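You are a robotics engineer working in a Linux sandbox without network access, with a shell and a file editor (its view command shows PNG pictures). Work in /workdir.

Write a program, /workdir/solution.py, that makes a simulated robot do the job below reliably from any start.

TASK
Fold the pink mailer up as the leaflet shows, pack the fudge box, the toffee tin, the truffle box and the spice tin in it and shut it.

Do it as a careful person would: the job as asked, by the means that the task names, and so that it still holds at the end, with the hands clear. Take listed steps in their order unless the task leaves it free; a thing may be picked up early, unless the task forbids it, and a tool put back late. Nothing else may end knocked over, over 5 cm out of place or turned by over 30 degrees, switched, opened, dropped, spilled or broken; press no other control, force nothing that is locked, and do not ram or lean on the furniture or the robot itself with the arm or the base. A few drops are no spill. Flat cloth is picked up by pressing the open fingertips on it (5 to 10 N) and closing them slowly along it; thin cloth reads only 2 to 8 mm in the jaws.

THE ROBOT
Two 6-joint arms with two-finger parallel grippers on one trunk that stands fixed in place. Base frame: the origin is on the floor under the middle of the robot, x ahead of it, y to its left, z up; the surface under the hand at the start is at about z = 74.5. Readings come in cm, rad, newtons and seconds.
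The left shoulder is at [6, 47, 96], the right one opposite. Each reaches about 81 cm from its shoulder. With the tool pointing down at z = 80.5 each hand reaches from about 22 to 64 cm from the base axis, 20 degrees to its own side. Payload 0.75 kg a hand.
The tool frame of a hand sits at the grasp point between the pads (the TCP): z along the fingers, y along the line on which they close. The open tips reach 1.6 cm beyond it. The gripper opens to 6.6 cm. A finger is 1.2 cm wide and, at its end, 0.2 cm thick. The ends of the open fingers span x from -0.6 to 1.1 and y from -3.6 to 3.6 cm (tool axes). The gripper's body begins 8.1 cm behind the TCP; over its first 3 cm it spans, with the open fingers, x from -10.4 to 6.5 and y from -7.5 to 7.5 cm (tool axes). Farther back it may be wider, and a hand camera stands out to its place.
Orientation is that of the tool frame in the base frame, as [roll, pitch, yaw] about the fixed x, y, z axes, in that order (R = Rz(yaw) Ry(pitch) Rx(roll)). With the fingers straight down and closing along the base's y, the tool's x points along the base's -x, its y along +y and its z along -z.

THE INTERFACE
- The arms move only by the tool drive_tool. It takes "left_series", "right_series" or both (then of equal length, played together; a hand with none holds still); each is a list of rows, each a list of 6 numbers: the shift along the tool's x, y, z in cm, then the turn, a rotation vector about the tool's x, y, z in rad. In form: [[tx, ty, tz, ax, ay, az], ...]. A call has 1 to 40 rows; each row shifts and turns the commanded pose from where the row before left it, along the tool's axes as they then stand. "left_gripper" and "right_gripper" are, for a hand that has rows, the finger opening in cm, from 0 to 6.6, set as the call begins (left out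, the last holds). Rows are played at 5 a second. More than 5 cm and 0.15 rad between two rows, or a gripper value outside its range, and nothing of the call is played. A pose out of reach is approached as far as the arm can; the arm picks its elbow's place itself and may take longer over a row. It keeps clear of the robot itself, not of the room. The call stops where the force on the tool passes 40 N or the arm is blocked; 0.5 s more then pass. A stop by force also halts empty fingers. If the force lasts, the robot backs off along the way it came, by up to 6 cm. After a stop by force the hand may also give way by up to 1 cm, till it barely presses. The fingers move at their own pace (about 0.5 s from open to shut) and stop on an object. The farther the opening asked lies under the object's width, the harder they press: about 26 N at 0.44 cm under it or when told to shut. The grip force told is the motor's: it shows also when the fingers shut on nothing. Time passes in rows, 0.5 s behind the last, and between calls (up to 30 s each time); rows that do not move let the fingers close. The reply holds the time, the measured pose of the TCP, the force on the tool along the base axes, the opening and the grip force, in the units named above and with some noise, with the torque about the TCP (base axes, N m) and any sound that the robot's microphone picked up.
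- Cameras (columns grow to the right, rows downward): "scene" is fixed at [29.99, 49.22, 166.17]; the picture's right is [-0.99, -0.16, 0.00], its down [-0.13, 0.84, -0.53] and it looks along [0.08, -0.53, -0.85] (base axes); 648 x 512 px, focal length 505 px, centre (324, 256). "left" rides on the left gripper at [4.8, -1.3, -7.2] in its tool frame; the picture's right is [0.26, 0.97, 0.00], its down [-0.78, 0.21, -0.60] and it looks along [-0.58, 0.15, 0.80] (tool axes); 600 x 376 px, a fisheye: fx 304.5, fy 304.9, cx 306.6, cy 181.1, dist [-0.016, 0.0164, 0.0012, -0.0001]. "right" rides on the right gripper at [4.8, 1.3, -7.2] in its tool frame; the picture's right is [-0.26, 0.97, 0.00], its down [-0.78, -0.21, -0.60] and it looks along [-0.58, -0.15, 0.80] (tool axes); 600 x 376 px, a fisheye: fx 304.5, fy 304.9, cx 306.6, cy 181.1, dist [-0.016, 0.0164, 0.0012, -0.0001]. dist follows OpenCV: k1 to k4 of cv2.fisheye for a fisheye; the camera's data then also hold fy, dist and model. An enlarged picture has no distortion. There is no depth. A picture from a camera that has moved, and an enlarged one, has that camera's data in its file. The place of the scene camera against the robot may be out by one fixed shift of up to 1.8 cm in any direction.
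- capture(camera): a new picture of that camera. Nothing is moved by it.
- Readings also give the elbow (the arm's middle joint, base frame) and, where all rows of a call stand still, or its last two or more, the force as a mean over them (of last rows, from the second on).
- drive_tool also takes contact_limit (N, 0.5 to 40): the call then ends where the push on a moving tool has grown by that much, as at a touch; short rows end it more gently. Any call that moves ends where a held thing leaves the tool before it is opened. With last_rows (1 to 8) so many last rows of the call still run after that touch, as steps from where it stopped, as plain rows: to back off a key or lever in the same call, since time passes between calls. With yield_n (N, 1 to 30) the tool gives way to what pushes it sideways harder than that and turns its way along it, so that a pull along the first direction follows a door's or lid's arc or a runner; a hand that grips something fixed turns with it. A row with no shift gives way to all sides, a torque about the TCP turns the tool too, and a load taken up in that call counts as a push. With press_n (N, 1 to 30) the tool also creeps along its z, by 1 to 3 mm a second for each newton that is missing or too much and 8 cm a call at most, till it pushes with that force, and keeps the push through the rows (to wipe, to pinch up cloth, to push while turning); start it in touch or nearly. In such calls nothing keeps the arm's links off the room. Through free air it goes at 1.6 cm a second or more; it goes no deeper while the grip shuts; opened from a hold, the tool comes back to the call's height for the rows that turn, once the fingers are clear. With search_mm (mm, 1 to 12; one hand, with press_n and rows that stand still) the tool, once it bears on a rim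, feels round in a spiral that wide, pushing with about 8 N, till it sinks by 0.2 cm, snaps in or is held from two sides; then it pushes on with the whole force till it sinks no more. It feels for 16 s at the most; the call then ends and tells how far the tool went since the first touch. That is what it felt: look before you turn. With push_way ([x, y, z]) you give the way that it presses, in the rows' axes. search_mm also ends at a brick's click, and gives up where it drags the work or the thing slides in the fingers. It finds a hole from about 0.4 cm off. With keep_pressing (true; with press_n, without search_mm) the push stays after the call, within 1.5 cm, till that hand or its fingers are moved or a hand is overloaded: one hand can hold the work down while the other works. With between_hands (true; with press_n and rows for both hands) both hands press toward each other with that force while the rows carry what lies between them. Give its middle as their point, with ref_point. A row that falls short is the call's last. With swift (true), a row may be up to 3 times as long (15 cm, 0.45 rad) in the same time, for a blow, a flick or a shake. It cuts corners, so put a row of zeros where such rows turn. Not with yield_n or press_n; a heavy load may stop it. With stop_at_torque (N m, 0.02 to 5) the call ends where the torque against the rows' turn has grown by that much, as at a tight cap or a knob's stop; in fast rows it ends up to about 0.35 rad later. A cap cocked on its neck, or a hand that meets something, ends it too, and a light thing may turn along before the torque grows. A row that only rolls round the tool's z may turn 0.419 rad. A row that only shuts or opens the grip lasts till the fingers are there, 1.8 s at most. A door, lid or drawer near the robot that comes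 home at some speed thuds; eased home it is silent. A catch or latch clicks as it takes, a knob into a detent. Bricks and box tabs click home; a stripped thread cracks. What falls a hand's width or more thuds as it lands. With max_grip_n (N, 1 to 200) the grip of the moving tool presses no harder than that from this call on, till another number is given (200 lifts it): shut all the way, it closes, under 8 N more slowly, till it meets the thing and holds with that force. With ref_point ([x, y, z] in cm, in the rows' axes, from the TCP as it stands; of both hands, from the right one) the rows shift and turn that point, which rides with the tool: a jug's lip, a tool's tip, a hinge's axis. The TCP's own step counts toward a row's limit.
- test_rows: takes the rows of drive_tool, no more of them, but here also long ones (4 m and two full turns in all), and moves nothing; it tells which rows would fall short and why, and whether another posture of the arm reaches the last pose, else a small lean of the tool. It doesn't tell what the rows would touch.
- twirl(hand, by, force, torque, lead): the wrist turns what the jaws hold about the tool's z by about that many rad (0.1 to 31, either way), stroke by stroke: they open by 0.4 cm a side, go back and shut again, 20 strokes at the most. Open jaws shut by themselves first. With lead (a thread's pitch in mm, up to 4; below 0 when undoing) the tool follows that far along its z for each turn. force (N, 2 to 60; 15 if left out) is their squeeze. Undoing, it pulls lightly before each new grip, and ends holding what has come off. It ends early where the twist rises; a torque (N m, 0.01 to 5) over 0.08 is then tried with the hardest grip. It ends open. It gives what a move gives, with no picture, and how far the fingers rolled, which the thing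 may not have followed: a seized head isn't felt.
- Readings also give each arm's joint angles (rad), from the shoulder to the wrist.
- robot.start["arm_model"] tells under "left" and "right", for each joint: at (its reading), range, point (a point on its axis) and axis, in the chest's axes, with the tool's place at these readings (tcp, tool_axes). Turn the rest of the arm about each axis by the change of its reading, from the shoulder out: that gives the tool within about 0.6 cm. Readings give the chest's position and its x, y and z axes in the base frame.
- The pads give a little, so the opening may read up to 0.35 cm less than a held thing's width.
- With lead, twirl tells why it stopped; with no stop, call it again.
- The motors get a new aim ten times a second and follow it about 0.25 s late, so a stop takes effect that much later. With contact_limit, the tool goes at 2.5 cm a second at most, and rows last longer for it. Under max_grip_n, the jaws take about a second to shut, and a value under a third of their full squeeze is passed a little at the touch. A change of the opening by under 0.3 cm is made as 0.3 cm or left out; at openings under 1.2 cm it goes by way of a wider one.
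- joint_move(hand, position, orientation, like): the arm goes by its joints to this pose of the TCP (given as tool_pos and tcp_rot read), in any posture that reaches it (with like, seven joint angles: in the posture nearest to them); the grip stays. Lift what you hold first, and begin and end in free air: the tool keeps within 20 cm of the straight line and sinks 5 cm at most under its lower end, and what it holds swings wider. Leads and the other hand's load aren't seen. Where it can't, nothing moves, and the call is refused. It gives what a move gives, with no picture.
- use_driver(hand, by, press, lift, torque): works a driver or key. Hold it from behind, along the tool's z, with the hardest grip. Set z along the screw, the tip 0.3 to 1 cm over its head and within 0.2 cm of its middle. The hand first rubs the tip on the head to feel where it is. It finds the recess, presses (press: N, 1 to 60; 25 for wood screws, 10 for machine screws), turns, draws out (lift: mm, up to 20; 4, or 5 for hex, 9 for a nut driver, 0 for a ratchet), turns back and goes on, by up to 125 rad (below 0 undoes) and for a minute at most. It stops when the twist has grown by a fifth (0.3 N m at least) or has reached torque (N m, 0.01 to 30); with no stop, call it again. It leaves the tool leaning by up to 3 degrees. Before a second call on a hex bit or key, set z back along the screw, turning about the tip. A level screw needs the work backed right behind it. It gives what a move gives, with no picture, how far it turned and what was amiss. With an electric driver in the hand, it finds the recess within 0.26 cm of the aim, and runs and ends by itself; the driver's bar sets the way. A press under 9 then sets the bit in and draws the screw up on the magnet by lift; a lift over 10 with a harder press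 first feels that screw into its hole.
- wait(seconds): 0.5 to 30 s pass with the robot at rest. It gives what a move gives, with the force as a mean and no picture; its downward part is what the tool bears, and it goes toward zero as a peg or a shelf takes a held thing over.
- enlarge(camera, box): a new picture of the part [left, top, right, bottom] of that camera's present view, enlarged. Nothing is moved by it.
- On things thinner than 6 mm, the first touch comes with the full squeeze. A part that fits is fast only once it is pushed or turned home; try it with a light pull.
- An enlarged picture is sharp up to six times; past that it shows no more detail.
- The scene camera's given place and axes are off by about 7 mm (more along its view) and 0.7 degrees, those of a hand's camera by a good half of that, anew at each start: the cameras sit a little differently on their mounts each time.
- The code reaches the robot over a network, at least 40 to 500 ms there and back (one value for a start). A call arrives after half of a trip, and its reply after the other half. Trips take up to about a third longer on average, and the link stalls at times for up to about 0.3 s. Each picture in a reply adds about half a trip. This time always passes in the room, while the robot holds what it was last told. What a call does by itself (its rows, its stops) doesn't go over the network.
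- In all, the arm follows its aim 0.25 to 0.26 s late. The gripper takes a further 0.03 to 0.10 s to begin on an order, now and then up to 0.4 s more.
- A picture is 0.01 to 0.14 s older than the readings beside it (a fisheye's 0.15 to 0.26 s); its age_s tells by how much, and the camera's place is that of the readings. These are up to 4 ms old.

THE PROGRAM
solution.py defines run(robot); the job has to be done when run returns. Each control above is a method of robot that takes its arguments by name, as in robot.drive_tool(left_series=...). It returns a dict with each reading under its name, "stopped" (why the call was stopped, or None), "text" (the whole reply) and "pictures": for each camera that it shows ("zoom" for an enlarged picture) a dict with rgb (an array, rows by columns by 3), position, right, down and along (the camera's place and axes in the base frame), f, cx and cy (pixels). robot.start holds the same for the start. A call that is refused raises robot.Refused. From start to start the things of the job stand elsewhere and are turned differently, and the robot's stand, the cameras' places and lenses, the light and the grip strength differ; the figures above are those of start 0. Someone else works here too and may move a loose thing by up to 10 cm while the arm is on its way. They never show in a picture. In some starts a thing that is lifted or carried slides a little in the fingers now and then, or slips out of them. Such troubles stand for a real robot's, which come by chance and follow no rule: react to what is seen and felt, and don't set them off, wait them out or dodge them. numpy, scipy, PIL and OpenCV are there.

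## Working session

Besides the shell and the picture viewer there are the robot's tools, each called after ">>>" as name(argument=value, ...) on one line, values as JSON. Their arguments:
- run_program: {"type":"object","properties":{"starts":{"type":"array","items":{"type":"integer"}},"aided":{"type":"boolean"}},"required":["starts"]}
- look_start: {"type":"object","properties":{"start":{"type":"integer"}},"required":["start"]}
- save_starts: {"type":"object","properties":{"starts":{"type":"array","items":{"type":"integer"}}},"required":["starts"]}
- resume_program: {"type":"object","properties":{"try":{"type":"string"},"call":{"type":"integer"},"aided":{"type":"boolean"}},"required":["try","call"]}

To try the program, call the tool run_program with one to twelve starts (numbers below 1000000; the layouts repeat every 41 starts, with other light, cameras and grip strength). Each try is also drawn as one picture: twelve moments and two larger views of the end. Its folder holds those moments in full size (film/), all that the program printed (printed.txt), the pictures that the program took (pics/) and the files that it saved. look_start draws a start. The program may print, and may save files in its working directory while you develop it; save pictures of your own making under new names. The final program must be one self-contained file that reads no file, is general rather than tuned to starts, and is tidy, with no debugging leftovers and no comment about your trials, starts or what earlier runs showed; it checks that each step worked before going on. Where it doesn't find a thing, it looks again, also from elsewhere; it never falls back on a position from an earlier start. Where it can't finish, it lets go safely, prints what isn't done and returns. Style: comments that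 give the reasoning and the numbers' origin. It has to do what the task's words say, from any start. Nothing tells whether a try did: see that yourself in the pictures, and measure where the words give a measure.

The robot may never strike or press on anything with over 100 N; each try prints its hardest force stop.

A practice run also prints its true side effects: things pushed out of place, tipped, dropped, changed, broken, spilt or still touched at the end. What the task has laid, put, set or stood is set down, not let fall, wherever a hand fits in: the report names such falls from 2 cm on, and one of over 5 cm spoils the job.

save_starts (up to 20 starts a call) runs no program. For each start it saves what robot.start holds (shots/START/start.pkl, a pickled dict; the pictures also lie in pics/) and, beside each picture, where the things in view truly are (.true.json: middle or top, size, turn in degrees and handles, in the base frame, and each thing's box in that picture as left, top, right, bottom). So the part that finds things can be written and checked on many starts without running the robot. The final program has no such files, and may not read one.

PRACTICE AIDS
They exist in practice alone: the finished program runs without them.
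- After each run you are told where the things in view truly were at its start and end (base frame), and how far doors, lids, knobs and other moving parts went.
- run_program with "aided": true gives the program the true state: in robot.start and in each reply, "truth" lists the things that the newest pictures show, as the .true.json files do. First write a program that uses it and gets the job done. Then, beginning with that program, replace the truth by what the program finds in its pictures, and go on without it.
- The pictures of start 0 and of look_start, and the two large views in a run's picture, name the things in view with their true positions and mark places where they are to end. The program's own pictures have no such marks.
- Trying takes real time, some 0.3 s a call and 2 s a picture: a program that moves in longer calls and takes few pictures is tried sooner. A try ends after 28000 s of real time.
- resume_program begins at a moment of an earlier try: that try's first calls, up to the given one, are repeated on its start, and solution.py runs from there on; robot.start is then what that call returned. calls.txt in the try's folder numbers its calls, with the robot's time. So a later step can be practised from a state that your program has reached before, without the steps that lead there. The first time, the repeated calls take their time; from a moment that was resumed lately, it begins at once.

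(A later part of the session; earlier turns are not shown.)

```bash
cd /workdir; cat src/1_geometry.py
```

```text
"""Folds the pink mailer, packs the two boxes and the two tins in it and shuts it.

The mailer is kept as a model of hinged panels that is fitted to the hand cameras' pictures after
every move. Each move is laid out in the mailer's own frame, checked in the pictures and done again
if it has not taken. Lengths are in cm, forces in N, joints in rad and all other angles in degrees.
"""
import itertools
import re
from collections import namedtuple

import cv2
import numpy as np
from scipy.ndimage import map_coordinates
from scipy.spatial import cKDTree
from scipy.spatial.transform import Rotation

X, Y, Z = np.eye(3)
TABLE = 74.5
SLAB_FACE, SLAB_BOTTOM, SLAB_TOP = 17.35, 76.0, 81.3    # the plate that the arms stand on
DOWN = np.diag([-1.0, 1.0, -1.0])                       # fingers down, closing along y
OPEN = 6.6


class Setback(Exception):
    """A move could not be carried through; the hands withdraw and it may be done again."""


class GiveUp(Exception):
    """The job cannot be finished."""


# ---------------------------------------------------------------------------------- geometry

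def unit(vector):
    return np.asarray(vector, float) / np.linalg.norm(vector)


def rot(axis, degrees):
    x, y, z = unit(axis)
    cross, angle = np.array([[0, -z, y], [z, 0, -x], [-y, x, 0]]), np.radians(degrees)
    return np.eye(3) + np.sin(angle) * cross + (1 - np.cos(angle)) * cross @ cross


def spin(axis, angle):
    """Rotations about the axis 0, 1 or 2 by an array of angles in rad."""
    out, i, j = np.zeros(np.shape(angle) + (3, 3)), (axis + 1) % 3, (axis + 2) % 3
    out[..., axis, axis] = 1
    out[..., i, i] = out[..., j, j] = np.cos(angle)
    out[..., j, i], out[..., i, j] = np.sin(angle), -np.sin(angle)
    return out


def rotvec(matrix):
    return Rotation.from_matrix(matrix).as_rotvec()


def matrix_of(vector):
    return Rotation.from_rotvec(vector).as_matrix()


def tool_axes(z, y):
    """Tool axes with the fingers along z, closing as nearly along y as may be."""
    z = unit(z)
    y = unit(y - z * (z @ y))
    return np.c_[np.cross(y, z), y, z]


def pieces(start, end, step, turn):
    """Number of equal pieces, none longer than step or turning more than turn, between two poses."""
    length = np.linalg.norm(end[0] - start[0]) / step
    return max(1, int(np.ceil(max(length, np.linalg.norm(rotvec(start[1].T @ end[1])) / turn))))


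def between(start, end, count):
    """Positions and axes of count poses that lead evenly from start to end."""
    share = np.arange(1, count + 1)[:, None] / count
    return start[0] + share * (end[0] - start[0]), start[1] @ matrix_of(share * rotvec(start[1].T @ end[1]))


def twists(axes, points=None):
    """Motions as rows (velocity of the origin, spin): shifts along the axes or turns about them."""
    axes = np.atleast_2d(axes)
    return np.c_[axes, 0 * axes] if points is None else np.c_[np.cross(points, axes), axes]


def edge_points(outline, step):
    """Points along a closed outline with the direction of their edge."""
    points, directions = [], []
    for a, b in zip(outline, np.roll(outline, -1, 0)):
        count = max(1, round(np.linalg.norm(b - a) / step))
        points += [a + (b - a) * (i + 0.5) / count for i in range(count)]
        directions += [unit(b - a)] * count
    return np.array(points), np.array(directions)


# -------------------------------------------------------------------------------------- arms

# From the robot's arm model. The third of its seven joints stays at zero, which leaves six.
UPPER_ARM, ELBOW_BEND, FOREARM, WRIST_TO_TCP = 30.585, 0.196, 30.0, 19.98
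JOINT_LOW = np.array([-3.05, -1.82, ELBOW_BEND + 0.15, -3.05, 0.12, -3.05])   # short of a straight elbow or wrist
JOINT_HIGH = np.array([3.05, 1.22, 3.11, 3.05, 2.2, 3.05])
JOINT_STIFFNESS = np.array([160, 200, 200, 50, 150, 8.0])   # N m per rad, measured by pressing on the table


def shoulder(side):
    return np.array([6.0, 47.0 * side, 96.0])


def chain(side, q):
    """Tool position, tool axes, elbow, wrist and the six joint axes at the joint angles q (..., 6)."""
    base = spin(2, q[..., 0])
    fore = base @ spin(1, q[..., 1] + q[..., 2])
    rolled = fore @ spin(2, q[..., 3])
    tool = rolled @ spin(1, q[..., 4]) @ spin(2, q[..., 5])
    elbow = shoulder(side) + UPPER_ARM * (base @ spin(1, q[..., 1] + ELBOW_BEND))[..., 2]
    wrist = elbow + FOREARM * fore[..., 2]
    axes = [base[..., 2], base[..., 1], base[..., 1], fore[..., 2], rolled[..., 1], tool[..., 2]]
    return wrist + WRIST_TO_TCP * tool[..., 2], tool, elbow, wrist, np.stack(axes, -2)


def pose_of(side, q):
    return chain(side, q)[:2]


def joint_twists(side, q):
    _, _, elbow, wrist, axes = chain(side, q)
    return twists(axes, np.array([shoulder(side), shoulder(side), elbow, wrist, wrist, wrist]))


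def joints_for(side, position, axes):
    """Joint angles, elbow up, for tool poses (..., 3) and (..., 3, 3)."""
    reach = position - WRIST_TO_TCP * axes[..., 2] - shoulder(side)
    out, bearing = np.hypot(reach[..., 0], reach[..., 1]), np.arctan2(reach[..., 1], reach[..., 0])
    cosine = (out ** 2 + reach[..., 2] ** 2 - UPPER_ARM ** 2 - FOREARM ** 2) / (2 * UPPER_ARM * FOREARM)
    elbow = np.arccos(np.clip(cosine, -1, 1))
    upper = np.arctan2(out, reach[..., 2]) - np.arctan2(FOREARM * np.sin(elbow), UPPER_ARM + FOREARM * np.cos(elbow))
    wrist = np.swapaxes(spin(2, bearing) @ spin(1, upper + elbow), -1, -2) @ axes
    return np.stack([bearing, upper - ELBOW_BEND, elbow + ELBOW_BEND, np.arctan2(wrist[..., 1, 2], wrist[..., 0, 2]),
                     np.arccos(np.clip(wrist[..., 2, 2], -1, 1)), np.arctan2(wrist[..., 2, 1], -wrist[..., 2, 0])], -1)


def joint_margin(q):
    return np.minimum(q - JOINT_LOW, JOINT_HIGH - q).min(-1)


def loaded(side, q, force, point):
    """Aims at which the soft joints, held at q (n, 6), press with the tool point with these forces."""
    def place(angles):
        position, axes = pose_of(side, angles)
        return position + axes @ point

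    metres_per_rad = (place(q[:, None] + 1e-5 * np.eye(6)) - place(q)[:, None]) * 1e3
    return q + (metres_per_rad * np.broadcast_to(force, (len(q), 3))[:, None]).sum(2) / JOINT_STIFFNESS


def tip(finger=0, opening=0.0):
    """Tool point at the end of the finger on the +y (1) or -y (-1) side, or of both when shut."""
    return np.array([0.25, finger * (opening / 2 + 0.06), 1.6])


def lean(side, tilt, bearing=90, roll=0):
    """Tool axes for a hand that leans by tilt: to the given side at bearing 90, toward -x at 0."""
    return rot(Z, side * (90 - bearing)) @ rot(X, -side * tilt) @ DOWN @ rot(Z, side * roll)


def hand_balls(side, opening):
    """The hand as balls (x, y, z, radius) in tool axes; the sizes are read off its pictures."""
    finger = ((1.2, (0.2,), 0.35, 0.45), (2.4, (-0.45, 0.6), 0.7, 0.55), (3.6, (-0.9, 0.8), 1.0, 0.7),
              (5.0, (-1.4, 1.0), 1.35, 0.9), (6.8, (-2, 0, 1.6), 1.7, 1.05), (8.3, (-1, 1), 1.7, 1.1))
    fingers = [(x, sign * (opening / 2 + y), 1.6 - back, radius)
               for sign in (1, -1) for back, xs, y, radius in finger for x in xs]
    rail = [(x, y, -8.7, 1.6) for x in (-0.8, 0.8) for y in np.linspace(-6.4, 6.4, 7)]
    bracket = [(-9.3, -0.8, -11.3, 2.3), (-9.3, 0.8, -11.3, 2.3), (-7.6, 0, -12.7, 2.5), (-4.5, 0, -12.2, 1.6)]
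    camera = [(5.3, -1.3 * side, -8, 1.5), (3.3, -side, -9, 1.2)]
    return np.array(fingers + rail + bracket + camera + [(0, 0, -12, 3.3), (0, 0, -16, 3.3), (0, 0, -20, 3.6)])


def arm_balls(side, q, opening):
    """Centres (n, balls, 3) and radii of the balls of hand and forearm at the joint angles q (n, 6)."""
    position, axes, elbow, wrist, _ = chain(side, q)
    hand = hand_balls(side, opening)
    forearm = wrist[:, None] + np.linspace(0.15, 1, 6)[:, None] * (elbow - wrist)[:, None]
    centres = position[:, None] + hand[:, :3] @ np.swapaxes(axes, 1, 2)
    return np.concatenate([centres, forearm], 1), np.r_[hand[:, 3], np.full(6, 4.0)]


def ball_gap(centres, radii, others, other_radii):
    """Least gap between each of n sets of balls (n, a, 3) and the set others (b, 3)."""
    middle = others.mean(0)
    a, b = (centres - middle).astype(np.float32), (others - middle).astype(np.float32)
    distance = np.sqrt(np.maximum((a ** 2).sum(-1)[..., None] + (b ** 2).sum(-1) - 2 * a @ b.T, 0))
    return ((distance - other_radii).min(-1) - radii).min(-1)


# ------------------------------------------------------------------------------- the mailer

# The flat blank, measured in pictures from above. Its frame lies in the middle of the floor's
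# underside: u toward the lid, v to the left, w up. A panel has a parent, a point of its crease,
# the direction in which it extends from the crease, and an outline; it folds upward.
CARD = 0.3
HALF_DEPTH, WALL_HEIGHT, LID_LENGTH = 5.65, 5.85, 10.92
LID_ROOT = HALF_DEPTH + WALL_HEIGHT
FLAP_ROOT = LID_ROOT + LID_LENGTH


def on_side(side, part):
    return ('left ' if side > 0 else 'right ') + part


def cut_blank():
    def mirrored(outline):
        return [(u, -v) for u, v in outline[::-1]]

    ear = [(6.0, 9.0), (11.27, 9.0), (11.09, 11.77), (9.69, 14.23), (6.4, 14.23), (6.0, 13.83)]
    middle = {
        'floor': (None, 0, 0, [(5.65, 9.3), (-5.65, 9.3)]),
        'front': ('floor', -HALF_DEPTH, -1, [(-5.65, 9), (-11.48, 9), (-11.48, 1.05), (-10.74, 0.74), (-10.43, 0.01)]),
        'back': ('floor', HALF_DEPTH, 1, [(11.5, 9.0), (5.65, 9.0)]),
        'lid': ('back', LID_ROOT, 1, [(22.42, 8.15), (11.5, 8.15)]),
        'flap': ('lid', FLAP_ROOT, 1, [(27.65, 5.6), (27.48, 6.4), (27, 7.1), (26.3, 7.57), (25.5, 7.73), (22.42, 7.73)])}
    lateral = {
        'outer': ('floor', 9.3, [(-5.65, 9.3), (5.65, 9.3), (5.82, 9.9), (5.82, 15.1), (-5.82, 15.1), (-5.82, 9.9)]),
        'top': ('outer', 15.1, [(-5.4, 15.1), (5.4, 15.1), (5.37, 15.8), (-5.37, 15.8)]),
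        'inner': ('top', 15.8, [(-5.37, 15.8), (5.37, 15.8), (5.08, 21.35), (-5.08, 21.35)]),
        'back ear': ('back', 9.0, ear),
        'front ear': ('front', 9.0, [(-u, v) for u, v in ear[::-1]]),
        'wing': ('lid', 8.15, [(11.75, 8.15), (21.75, 8.15), (20.08, 13.05), (16.4, 13.05), (15.0, 12.25),
                               (13.8, 11.4), (12.9, 10.57), (12.25, 9.75), (11.85, 8.93)])}
    panels = {name: (parent, u * X, way * X, np.array(half + mirrored(half)))
              for name, (parent, u, way, half) in middle.items()}
    for side, (name, (parent, v, outline)) in itertools.product((1, -1), lateral.items()):
        panels[on_side(side, name)] = (on_side(side, parent) if parent in lateral else parent, side * v * Y, side * Y,
                                       np.array(outline if side > 0 else mirrored(outline)))
    return panels


PANELS = cut_blank()
NAMES = list(PANELS)
CREASES = NAMES[1:]
PARENT = [NAMES.index(PANELS[name][0] or name) for name in NAMES]
CREASE_POINT = np.array([PANELS[name][1] + CARD / 2 * Z for name in NAMES])
CREASE_AXIS = np.array([np.cross(PANELS[name][2], Z) for name in NAMES])
PANEL_BOX = np.array([[PANELS[name][3].min(0), PANELS[name][3].max(0)] for name in NAMES])
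SLOTS = [np.array([(1.8, 8.42), (4.16, 8.42), (4.16, 8.89), (1.8, 8.89)]) * (a, b) for a in (1, -1) for b in (1, -1)]


def ancestry():
    """[i, j] tells whether the panel i turns with the crease of the panel j."""
    moves = np.eye(len(NAMES), dtype=bool)
    for i, parent in enumerate(PARENT):
        moves[i] |= moves[parent]
    return moves


def blank_chart():
    """The number of the panel (-1 for none) under each square millimetre of the flat blank."""
    chart = np.full((600, 600), -1, np.int32)
    for i, name in enumerate(NAMES):
        cv2.fillPoly(chart, [np.round(PANELS[name][3][:, ::-1] * 10 + 300).astype(np.int32)], i)
    return chart


MOVES_WITH, CHART = ancestry(), blank_chart()


def panel_at(points):
    cells = np.clip(np.nan_to_num(points[..., :2]) * 10 + 300.5, 0, 599).astype(int)
    return CHART[cells[..., 0], cells[..., 1]]


def blank_edges():
    """Samples of all outlines: panel, point, direction, outward direction, and crease (0 if cut)."""
    columns = []
    loops = [(i, PANELS[name][3], 1) for i, name in enumerate(NAMES)] + [(0, slot, -1) for slot in SLOTS]
    for i, outline, sense in loops:
        points, along = edge_points(outline, 0.5)
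        outward = along[:, ::-1] * (1, -1) * sense * np.sign(cv2.contourArea(outline.astype(np.float32), True))
        beyond = panel_at(points + 0.15 * outward)
        joined = (np.take(PARENT, beyond) == i) | (beyond == PARENT[i])
        crease = np.where((beyond >= 0) & joined & (sense > 0), np.maximum(beyond, i), 0)
        tabs = (np.abs(points[:, 1]) > 21.3) & (np.abs(np.abs(points[:, 0]) - 3) < 1.1)
        columns.append([part[~tabs] for part in (np.full(len(points), i), points, along, outward, crease)])
    return [np.concatenate(part) for part in zip(*columns)]


def blank_outlines():
    """Corners of all panels with points between them (a fisheye bends lines): panel, point, starts."""
    outlines = [np.concatenate([np.linspace(a, b, int(np.linalg.norm(b - a) / 3) + 1, endpoint=False)
                                for a, b in zip(PANELS[name][3], np.roll(PANELS[name][3], -1, 0))]) for name in NAMES]
    counts = [len(outline) for outline in outlines]
    return np.repeat(np.arange(len(NAMES)), counts), np.concatenate(outlines), np.cumsum(counts)[:-1]


EDGE_PANEL, EDGE_POINT, EDGE_ALONG, EDGE_OUT, EDGE_CREASE = blank_edges()
OUTLINE_PANEL, OUTLINE_POINT, OUTLINE_STARTS = blank_outlines()
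Edges = namedtuple('Edges', 'panel points pixels normals bare weights')     # bare: no card lies behind it


def panel_frames(angles):
    """Axes and origins that take each panel from the flat blank to its place in the mailer's frame."""
    turns = matrix_of(CREASE_AXIS * np.radians([angles.get(name, 0.0) for name in NAMES])[:, None])
    shifts = CREASE_POINT - np.einsum('kij,kj->ki', turns, CREASE_POINT)
    for i in range(1, len(NAMES)):
        shifts[i] = shifts[PARENT[i]] + turns[PARENT[i]] @ shifts[i]
        turns[i] = turns[PARENT[i]] @ turns[i]
    return turns, shifts


def card_point(panel, angles, point):
    """Where a point given on the flat blank comes to lie when the creases stand at these angles."""
    turns, shifts = panel_frames(angles)
    return turns[NAMES.index(panel)] @ np.array(point, float) + shifts[NAMES.index(panel)]


class Mailer:
    """Place, heading and crease angles of the mailer."""

    def __init__(self, x, y, yaw, angles=()):
        self.origin, self.yaw, self.axes = np.array([x, y, TABLE]), yaw, rot(Z, yaw)
        self.angles = {**dict.fromkeys(CREASES, 0.0), **dict(angles)}

    def vector(self):
        return np.r_[self.origin[:2], self.yaw, [self.angles[name] for name in CREASES]]

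    @staticmethod
    def from_vector(vector):
        return Mailer(*vector[:3], zip(CREASES, vector[3:]))

    def folded(self, angles):
        return Mailer(*self.origin[:2], self.yaw, {**self.angles, **angles})

    def frames(self):
        turns, shifts = panel_frames(self.angles)
        return self.axes @ turns, self.origin + shifts @ self.axes.T

    def twists(self):
        """The motion for a change of each number of the vector by one."""
        turns, shifts = self.frames()
        axes = np.einsum('kij,kj->ki', turns, CREASE_AXIS)[1:]
        points = (np.einsum('kij,kj->ki', turns, CREASE_POINT) + shifts)[1:]
        return np.r_[twists([X, Y]), np.radians(twists(np.r_[[Z], axes], np.r_[[self.origin], points]))]

    def to_base(self, points):
        return self.origin + np.asarray(points, float) @ self.axes.T

    def tool_pose(self, points, axes, tips):
        """Poses in the base frame that put the tool points tips at points of the mailer's frame."""
        return self.to_base(points - np.einsum('...ij,...j->...i', axes, tips)), self.axes @ axes

    def rim(self):
        """Points along the panels' outlines, on their undersides."""
        turns, shifts = self.frames()
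        return np.einsum('nij,nj->ni', turns[EDGE_PANEL, :, :2], EDGE_POINT) + shifts[EDGE_PANEL]

    def gap(self, points):
        """Distance of points from the nearest panel, each taken as its bounding rectangle."""
        least = np.full(points.shape[:-1], 99.0)
        for name, turn, shift, (low, high) in zip(NAMES, *self.frames(), PANEL_BOX):
            local = (points - shift) @ turn
            beside = np.maximum(np.maximum(low - local[..., :2], local[..., :2] - high), 0)
            if name.endswith('wing'):       # its rear corner is cut away
                beside[..., 0] = np.maximum(beside[..., 0], 0.7 * (np.abs(local[..., 1]) - local[..., 0] + 2.5))
            least = np.minimum(least, np.sqrt((beside ** 2).sum(-1) + (local[..., 2] - CARD / 2) ** 2) - CARD / 2)
        return least
```

```bash
cd /workdir; cat src/4_motion.py src/3_items.py
```

```text
# ------------------------------------------------------------------------------------ moving

# Friction and weight leave each joint off its aim (rad): by the first row after a move upward
# in its angle, by the second after a move downward. Measured in free air and refined on the way.
JOINT_LAG = np.array([[-3.5, -8, -13, -4.5, -2, -4], [3.5, 30, 4, 4.5, 8, 4]]) * 1e-3


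class Arm:
    """An arm's readings, its calibration and its last orders, the joints kept as the motors count them."""

    def __init__(self, name, side, start):
        self.name, self.side, self.errors, self.lag = name, side, np.zeros(12), JOINT_LAG.copy()
        self.grip, self.load_radius, self.adrift = OPEN, 0.0, False
        self.read(start)
        self.commanded = self.wanted = self.measured
        camera, (position, axes) = start['pictures'][name], pose_of(side, self.measured)
        self.lens = {'size': camera['rgb'].shape[:2], **{key: camera[key] for key in ('f', 'fy', 'cx', 'cy', 'dist')}}
        self.mount = axes.T @ (camera['position'] - position), axes.T @ np.c_[camera['right'], camera['down'], camera['along']]

    def read(self, reply):
        axes = Rotation.from_euler('xyz', reply[self.name + '_tcp_rot']).as_matrix()
        self.measured = joints_for(self.side, np.array(reply[self.name + '_tool_pos']), axes)
        self.flipped = reply[self.name + '_joint angles'][5] < 0
        self.opening, self.force = reply[self.name + '_opening'], np.linalg.norm(reply[self.name + '_wrist_force'])

    @property
    def q(self):
        return self.measured + self.errors[:6]

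    @property
    def goal(self):
        return self.wanted + self.errors[:6]

    def pose(self):
        return pose_of(self.side, self.q)

    def balls(self, q, opening):
        centres, radii = arm_balls(self.side, q, opening)
        if self.load_radius:
            return np.concatenate([centres, pose_of(self.side, q)[0][:, None]], 1), np.r_[radii, self.load_radius]
        return centres, radii

    def line(self, poses, step):
        """Joint angles for straight moves from the present goal through these poses."""
        poses = [pose_of(self.side, self.goal), *poses]
        parts = [between(a, b, pieces(a, b, step, 0.11)) for a, b in zip(poses, poses[1:])]
        return joints_for(self.side, *(np.concatenate(part) for part in zip(*parts)))

    def orders(self, path, count, raw):
        """Wanted and commanded joints for count rows: the command runs ahead by the expected lag."""
        wanted = np.r_[path, np.repeat(path[-1:], count - len(path), 0)] - self.errors[:6]
        steps = np.diff(np.r_[[self.wanted], wanted], axis=0)
        if joint_margin(path).min() < -0.1 or np.abs(steps).max() > 2:
            raise Setback(f'out of the {self.name} arm\'s reach')
        leads = [self.commanded - self.wanted]
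        for step in steps:
            leads.append(np.clip(leads[-1] + 12 * step, -self.lag[1], -self.lag[0]))
        return wanted, wanted if raw else wanted + leads[1:]

    def learn_lag(self, path):
        """After a move through free air: the lag of each joint in the direction in which it last went."""
        run = np.zeros(6)
        for step in np.diff(path, axis=0):
            run = np.where(run * step >= 0, run + step, step)
        surprise = np.clip(self.measured - self.commanded - self.lag, -0.01, 0.01)
        self.lag = np.clip(self.lag + 0.5 * surprise * [run > 0.02, run < -0.02], JOINT_LAG - 0.02, JOINT_LAG + 0.02)
        self.lag[1] = self.lag.max(0)
        self.wanted = self.measured


class Stroke:
    """Way points of a hand in the mailer's frame: the point that the tool point tips goes to, the
    tool's axes, the opening on the way there and the force with which it is to push."""

    def __init__(self, points, axes, tips=tip(), grips=0.0, loads=0.0, cost=0.0):
        self.points, self.cost, count = np.array(points, float), cost, len(points)
        self.axes, self.grips = np.broadcast_to(axes, (count, 3, 3)), np.broadcast_to(grips, count)
        self.tips, self.loads = np.broadcast_to(tips, (count, 3)), np.broadcast_to(loads, (count, 3))

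    def __getitem__(self, part):
        return Stroke(self.points[part], self.axes[part], self.tips[part], self.grips[part], self.loads[part], self.cost)

    def pose(self, mailer, i):
        return mailer.tool_pose(self.points[i], self.axes[i], self.tips[i])


Plan = namedtuple('Plan', 'cost arm stroke holder')
HOLDER_LEANS = [(0, 90)] + list(itertools.product((13, 25, 33, 40), range(10, 200, 30)))


def crowding(gap):
    """Cost of passing something with this gap."""
    return np.exp(-np.maximum(gap, -20) / 1.2)


def joint_line(side, corners):
    """Rows along straight lines in joint space, each as long as one row of the drive may be."""
    rows = []
    for start, end in zip(corners, corners[1:]):
        share = np.linspace(0, 1, 41)
        position, axes = pose_of(side, start + share[:, None] * (end - start))
        turns = np.linalg.norm(rotvec(np.swapaxes(axes[:-1], 1, 2) @ axes[1:]), axis=1)
        lengths = np.maximum(np.linalg.norm(np.diff(position, axis=0), axis=1) / 4.2, turns / 0.135)
        spent = np.r_[0, np.cumsum(np.maximum(lengths, np.abs(end - start).max() / 8))]
        rows.append(start + np.interp(np.linspace(0, spent[-1], int(spent[-1]) + 2)[1:], spent, share)[:, None] * (end - start))
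    return np.concatenate(rows)


class Hands:
    """Moves both arms about the mailer and the things round it."""

    def __init__(self, robot):
        self.robot, self.random = robot, np.random.default_rng(0)
        self.left, self.right = self.arms = [Arm(name, side, robot.start) for name, side in (('left', 1), ('right', -1))]
        self.mailer, self.room = Mailer(30, 0, 0), Room()

    def other(self, arm):
        return self.right if arm is self.left else self.left

    def play(self, paths, grips=None, hold=1, raw=False, resumes=3, **options):
        """Drives the arms along their rows of joint angles and waits for hold rows more."""
        count = max(len(path) for path in paths.values()) + hold
        orders = {arm: arm.orders(np.asarray(path), count, raw) for arm, path in paths.items()}
        poses = {arm: list(zip(*pose_of(arm.side, np.r_[[arm.commanded], orders[arm][1]]))) for arm in paths}
        rows, sources = {arm: [] for arm in paths}, []
        for i in range(count):
            split = max(pieces(*poses[arm][i:i + 2], 4.9, 0.148) for arm in paths)
            sources += [i] * split
            for arm in paths:
                chain_of_poses = [poses[arm][i], *zip(*between(*poses[arm][i:i + 2], split))]
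                rows[arm] += [np.r_[a[1].T @ (b[0] - a[0]), rotvec(a[1].T @ b[1])].tolist()
                              for a, b in zip(chain_of_poses, chain_of_poses[1:])]
        for arm, grip in (grips or {}).items():
            arm.grip = options[arm.name + '_gripper'] = float(np.clip(grip, 0, OPEN))
        for first in range(0, len(sources), 40):
            reply = self.robot.drive_tool(**{arm.name + '_series': rows[arm][first:first + 40] for arm in paths}, **options)
            for arm in self.arms:
                arm.read(reply)
            if reply['stopped'] or 'out of reach' in reply['text']:
                for arm in self.arms:       # a stop takes the push off both arms
                    arm.commanded = arm.wanted = arm.measured
                    arm.adrift |= not reply['stopped']
                if not reply['stopped']:
                    raise Setback('an arm fell short')
                row = re.search(r'row (\d+)', reply['stopped'])
                # Springy card that slides off a finger is reported like a lost load.
                if 'left the tool' not in reply['stopped'] or any(arm.load_radius for arm in paths) or not resumes:
                    raise Setback(reply['stopped'])
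                done = sources[min(first + int(row.group(1)) - 1, len(sources) - 1) if row else first]
                rest = {arm: path[min(done, len(path) - 1):] for arm, path in paths.items()}
                return self.play(rest, None, hold, raw, resumes - 1, **options)
        for arm, (wanted, commanded) in orders.items():
            arm.wanted, arm.commanded = arm.measured if raw else wanted[-1], commanded[-1]

    def set_grip(self, arms, opening, hold=2, **options):
        self.play({arm: arm.goal[None] for arm in arms}, dict.fromkeys(arms, opening), hold, **options)

    def push(self, arms, force, hold=1):
        """The fingertips press with this force from where they are."""
        self.play({arm: loaded(arm.side, arm.q[None], force, tip()) for arm in arms}, hold=hold)

    def let_go(self, arms, opening, back=7.0):
        """Takes the push off, opens the fingers and draws them back along themselves."""
        self.play({arm: arm.q[None] for arm in arms}, dict.fromkeys(arms, opening))
        self.withdraw(arms, back=back)

    def withdraw(self, arms, back=0.0, up=0.0):
        paths = {}
        for arm in arms:
            position, axes = arm.pose()
            path = arm.line([(position, axes), (position - back * axes[:, 2] + up * Z, axes)], 1.7)
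            paths[arm] = path[:1 + int(np.cumprod(joint_margin(path[1:]) > -0.08).sum())]
        self.play(paths, hold=0)

    def anchor(self, arm):
        """Rows are steps from the robot's own aim, which shifts where it could not follow: sets it anew,
        with the wrist bent the usual way. The left arm counts its joints as the mirror image of the right."""
        position, axes = pose_of(arm.side, arm.commanded)
        like = np.insert(arm.commanded * (-arm.side, 1, 1, -arm.side, 1, -arm.side), 2, 0)
        try:
            arm.read(self.robot.joint_move(hand=arm.name, position=position.tolist(), like=like.tolist(),
                                           orientation=Rotation.from_matrix(axes).as_euler('xyz').tolist()))
        except self.robot.Refused:
            return
        arm.wanted, arm.adrift = arm.measured, False

    # Travel through free air.

    def fixed_gap(self, arm, q, centres, sink=0.0):
        """Distance of the balls' centres from the room and from the slab, which the robot shuns by
        another centimetre, going by its own readings."""
        as_read = centres + (pose_of(arm.side, q - arm.errors[:6])[0] - pose_of(arm.side, q)[0])[..., None, :]
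        slab = np.hypot(np.maximum(as_read[..., 0] - SLAB_FACE - 1, 0), np.maximum(as_read[..., 2] - SLAB_TOP - 0.1 - sink, 0))
        return np.minimum(slab, self.room.gap(centres))

    def gaps(self, arm, q, opening, other_q):
        """Room left round the arm at each row, with the other arm at other_q."""
        centres, radii = arm.balls(q, opening)
        gap = np.minimum(np.minimum(self.mailer.gap(centres), centres[..., 2] - TABLE), self.fixed_gap(arm, q, centres))
        others, other_radii = self.other(arm).balls(other_q[None], OPEN)
        return np.minimum((gap - radii).min(1), ball_gap(centres, radii, others[0], other_radii) - 1)

    def route(self, arm, goal, opening, other_q):
        """Rows to the goal that keep 2.5 cm of room, or near their ends as much as there is; or None."""
        ends = np.array([arm.q, goal])
        end_gaps, (positions, axes) = self.gaps(arm, ends, opening, other_q) - 0.3, pose_of(arm.side, ends)

        def is_clear(rows):
            rows = np.r_[rows, (rows + np.r_[ends[:1], rows[:-1]]) / 2]
            away = np.linalg.norm(pose_of(arm.side, rows)[0][:, None] - positions, axis=2)
            return (self.gaps(arm, rows, opening, other_q) >= np.minimum(2.5, (end_gaps + 0.15 * away).min(1))).all()

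        detours = [joint_line(arm.side, ends)]
        if is_clear(detours[0]):
            return detours[0]
        for i in range(240):        # by way of points drawn back from the ends, ever farther afield
            back, up = self.random.uniform(0, (8, 8 + i / 12), (2, 2)).T[..., None]
            aside = self.random.normal(size=(2, 3)) * (i / 50, i / 50, 0)
            stops = joints_for(arm.side, positions - back * axes[..., 2] + up * Z + aside, axes)
            stops = (stops[:1], stops[1:], stops)[i % 3]
            if joint_margin(stops).min() > 0:
                detours.append(joint_line(arm.side, [ends[0], *stops, goal]))
        return next((rows for rows in sorted(detours[1:], key=len) if is_clear(rows)), None)

    def stay_apart(self, paths):
        count = max(len(path) for path in paths.values())
        left, right = (arm.balls(paths[arm][np.minimum(np.arange(count), len(paths[arm]) - 1)], OPEN) for arm in self.arms)
        gaps = [ball_gap(left[0][i:i + 1], left[1], right[0][i], right[1])[0] for i in range(count)]
        return min(gaps) > min(4, gaps[0] - 0.3, gaps[-1] - 0.3)

    def travel(self, poses, grips=None, may_park=True):
        """Takes the hands to these poses, together where their ways do not meet."""
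        goals, grips = {arm: joints_for(arm.side, *pose) for arm, pose in poses.items()}, grips or {}
        if min(joint_margin(goal) for goal in goals.values()) < -0.05:
            raise Setback('a pose is out of reach')
        for order in itertools.permutations(goals):
            places, paths = {arm: arm.q for arm in self.arms}, {}
            for arm in order:
                others, other_radii = self.other(arm).balls(places[self.other(arm)][None], 0)
                if ball_gap(*arm.balls(goals[arm][None], 0), others[0], other_radii)[0] > (-1 if arm is order[-1] else 2):
                    paths[arm] = self.route(arm, goals[arm], max(arm.grip, grips.get(arm, 0)), places[self.other(arm)])
                if paths.get(arm) is None:
                    break
                places[arm] = goals[arm]
            else:
                for part in [paths] if len(paths) == 2 and self.stay_apart(paths) else [{arm: paths[arm]} for arm in order]:
                    starts = {arm: arm.q for arm in part}
                    self.play(part, {arm: grips[arm] for arm in part if arm in grips})
                    for arm in part:
                        arm.learn_lag(np.r_[[starts[arm]], part[arm]])
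                return
        if len(goals) < 2 or not may_park:
            raise Setback('no free way')
        self.travel({arm: self.parking(arm) for arm in goals}, may_park=False)
        self.travel(poses, grips, may_park=False)

    @staticmethod
    def parking(arm):
        return np.array([32, 31 * arm.side, 100.0]), DOWN

    # Strokes on the card.

    def rate(self, arm, strokes, shapes, bare, sink):
        """Cost of each stroke by the room that it leaves, with the balls that it sweeps.

        shapes gives the creases' angles at each way point; the hand may touch the card within bare of
        its tool point; it may come sink nearer to the slab's top, as a pressing hand stands higher than told.
        """
        points, axes, tips = (np.array([getattr(stroke, part) for stroke in strokes]) for part in ('points', 'axes', 'tips'))
        q = joints_for(arm.side, *self.mailer.tool_pose(points, axes, tips))
        margin = np.where(np.abs(np.diff(q, axis=1)).max((1, 2), initial=0) < 1.5, joint_margin(q).min(1), -1)
        card, fixed, swept = [], [], []
        for i, grip in enumerate(strokes[0].grips):
            centres, radii = arm_balls(arm.side, q[:, i], grip)
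            own = np.r_[hand_balls(arm.side, grip)[:, :3], np.full((6, 3), 99)]
            touching = 9.0 * (np.linalg.norm(own - tips[:, i, None], axis=2) < bare)
            for shape in shapes if len(points[0]) == 1 else shapes[i:i + 1]:
                card.append(self.mailer.folded(shape).gap(centres) + touching - radii)
            table = centres[..., 2] - TABLE + 9.0 * (np.abs(own[:, 2]) < 6)
            fixed.append(np.minimum(table, self.fixed_gap(arm, q[:, i], centres, sink)) - radii)
            swept.append(centres)
        room = np.c_[np.min(card, (0, 2)) + 0.8, np.min(fixed, (0, 2)) + 0.3, 12 * margin]
        cost = crowding(room).sum(1) + 20 * (margin < 0) + [stroke.cost for stroke in strokes]
        return cost, np.concatenate(swept, 1), np.tile(radii, len(swept))

    def plan(self, arm, strokes, shapes, spots=(), bare=4.0, sink=0.0, beside=None):
        """The stroke that leaves most room, and how the other hand is to hold the card down at one of
        the spots (u, v) meanwhile; without spots, beside is that arm's posture if it is near."""
        costs, swept, radii = self.rate(arm, strokes, shapes, bare, sink)
        other, holders = self.other(arm), [None]
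        if len(spots):
            holders = [Stroke([(*spot, CARD)], lean(other.side, tilt, bearing, roll), cost=0.06 * rank + 0.002 * tilt)
                       for rank, spot in enumerate(spots) for tilt, bearing in HOLDER_LEANS for roll in (0, -45, 45, -90, 90)]
            holder_costs, holder_balls, holder_radii = self.rate(other, holders, shapes, 2.2, 2.0)
        else:
            holder_balls, holder_radii = arm_balls(other.side, (joints_for(other.side, *self.parking(other)) if beside is None else beside)[None], 0)
            holder_costs = np.zeros(1)
        kept, plans = np.argsort(holder_costs)[:200], []
        for i in np.argsort(costs)[:8]:
            totals = costs[i] + holder_costs[kept] + crowding(ball_gap(holder_balls[kept], holder_radii, swept[i], radii) - 0.7)
            plans.append(Plan(totals.min(), arm, strokes[i], holders[kept[totals.argmin()]]))
        return min(plans, key=lambda plan: plan.cost)

    def approach(self, strokes, park=False):
        """Travels to the strokes' first way points; with park, a hand that has none gets out of the way."""
        poses = {arm: stroke.pose(self.mailer, 0) for arm, stroke in strokes.items()}
        parked = {arm: self.parking(arm) for arm in self.arms if park}
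        self.travel({**parked, **poses}, {arm: stroke.grips[0] for arm, stroke in strokes.items()})

    def follow(self, strokes, step=1.2, hold=1, **options):
        """Goes on from the strokes' first way points to their last, in one call for each opening."""
        paths, count = {arm: [] for arm in strokes}, len(next(iter(strokes.values())).points)
        for i in range(1, count):
            ends = {arm: (stroke.pose(self.mailer, i - 1), stroke.pose(self.mailer, i)) for arm, stroke in strokes.items()}
            rows = max(pieces(*pair, step, 0.11) for pair in ends.values())
            for arm, stroke in strokes.items():
                loads = np.linspace(stroke.loads[i - 1], stroke.loads[i], rows + 1)[1:] @ self.mailer.axes.T
                paths[arm] += list(loaded(arm.side, joints_for(arm.side, *between(*ends[arm], rows)), loads, stroke.tips[i]))
            if i == count - 1 or any(stroke.grips[i + 1] != stroke.grips[i] for stroke in strokes.values()):
                self.play({arm: np.array(path) for arm, path in paths.items()},
                          {arm: stroke.grips[i] for arm, stroke in strokes.items()}, hold, **options)
                paths = {arm: [] for arm in strokes}

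    @staticmethod
    def descent(spot, force):
        """The stroke that sets the shut fingertips on a spot from above and presses."""
        return Stroke(spot.points + np.outer((2.5, 0, 0, 0), Z), spot.axes, loads=np.outer((0, 0, 0.5, 1), -force * Z))

    def begin(self, plan):
        """Brings the working hand to its start and has the other press the card to the table.

        Up to 20 N hold against the few newtons that a crease takes; the reading, which has the
        joints' friction in it, has to stay clear of the force stop at 40 N.
        """
        if plan.cost > 20:
            raise Setback('no room for the move')
        if plan.holder is None:
            return self.approach({plan.arm: plan.stroke}, park=True)
        holder, descent = self.other(plan.arm), self.descent(plan.holder, 10)
        self.approach({holder: descent, plan.arm: plan.stroke})
        self.follow({holder: descent}, 0.8)
        self.push([holder], -np.clip(10 + 0.7 * (32 - holder.force), 10, 20) * Z, hold=0)

# ---------------------------------------------------------------------- the things to be packed

BOARD_TOP, BOARD_HALF = TABLE + 0.8, np.array([10.0, 6.0])


class Item:
    """A box or tin: its size, the side on which it is laid out, its place (u, v) in the mailer and
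    the leans about v and u with which a hand gets it there past the lid and the walls."""

    def __init__(self, name, size, side, berth, leans):
        self.name, self.size, self.side, self.berth, self.leans = name, size, side, berth, leans
        self.is_round, self.top, self.yaw, self.packed = size[0] == size[1], None, 0.0, False


def items_to_pack():
    """In the order of packing: a box at each end and the tins in a row between them."""
    return [Item('fudge box', (6.2, 4.0, 2.0), 1, (0, 5.2), (22, 17)),
            Item('toffee tin', (4.6, 4.6, 2.0), 1, (2.8, 0), (33, 0)),
            Item('truffle box', (6.6, 3.6, 2.1), -1, (0, -5.3), (22, 17)),
            Item('spice tin', (4.6, 4.6, 2.0), -1, (-2.1, 0), (10, 0))]


class Room:
    """What stands on the table besides the mailer."""

    def __init__(self):
        self.items, self.boards, self.leaflet = items_to_pack(), [], None

    def note_leaflet(self, blank):
        """It stands a few centimetres behind the flat blank and leans back."""
        flap = blank.rim()[EDGE_PANEL == NAMES.index('flap')]
        self.leaflet = np.array([flap[:, 0].max() + 4, flap[:, 1].mean(), TABLE])

    def note_boards(self):
        """Each board lies lengthwise under its two things."""
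        pairs = [[item.top for item in self.items if item.side == side and item.top is not None] for side in (1, -1)]
        self.boards = [((a + b) / 2, rot(Z, np.degrees(np.arctan2(*(a - b)[1::-1])))) for a, b in (p for p in pairs if len(p) == 2)]

    def gap(self, points):
        gap = np.full(points.shape[:-1], 99.0)
        for middle, axes in self.boards:
            beside = np.linalg.norm(np.maximum(np.abs((points - middle) @ axes[:, :2]) - BOARD_HALF, 0), axis=-1)
            gap = np.minimum(gap, np.hypot(beside, np.maximum(points[..., 2] - BOARD_TOP, 0)))
        for item in self.items:
            if item.top is not None:
                beside = np.maximum(np.linalg.norm((points - item.top)[..., :2], axis=-1) - item.size[0] / 2 - 0.3, 0)
                gap = np.minimum(gap, np.hypot(beside, np.maximum(points[..., 2] - item.top[2], 0)))
        if self.leaflet is not None:
            before = (points - self.leaflet) @ rot(Y, 30) @ -X
            gap = np.minimum(gap, np.maximum(before, np.abs(points[..., 1] - self.leaflet[1]) - 24))
        return gap
```

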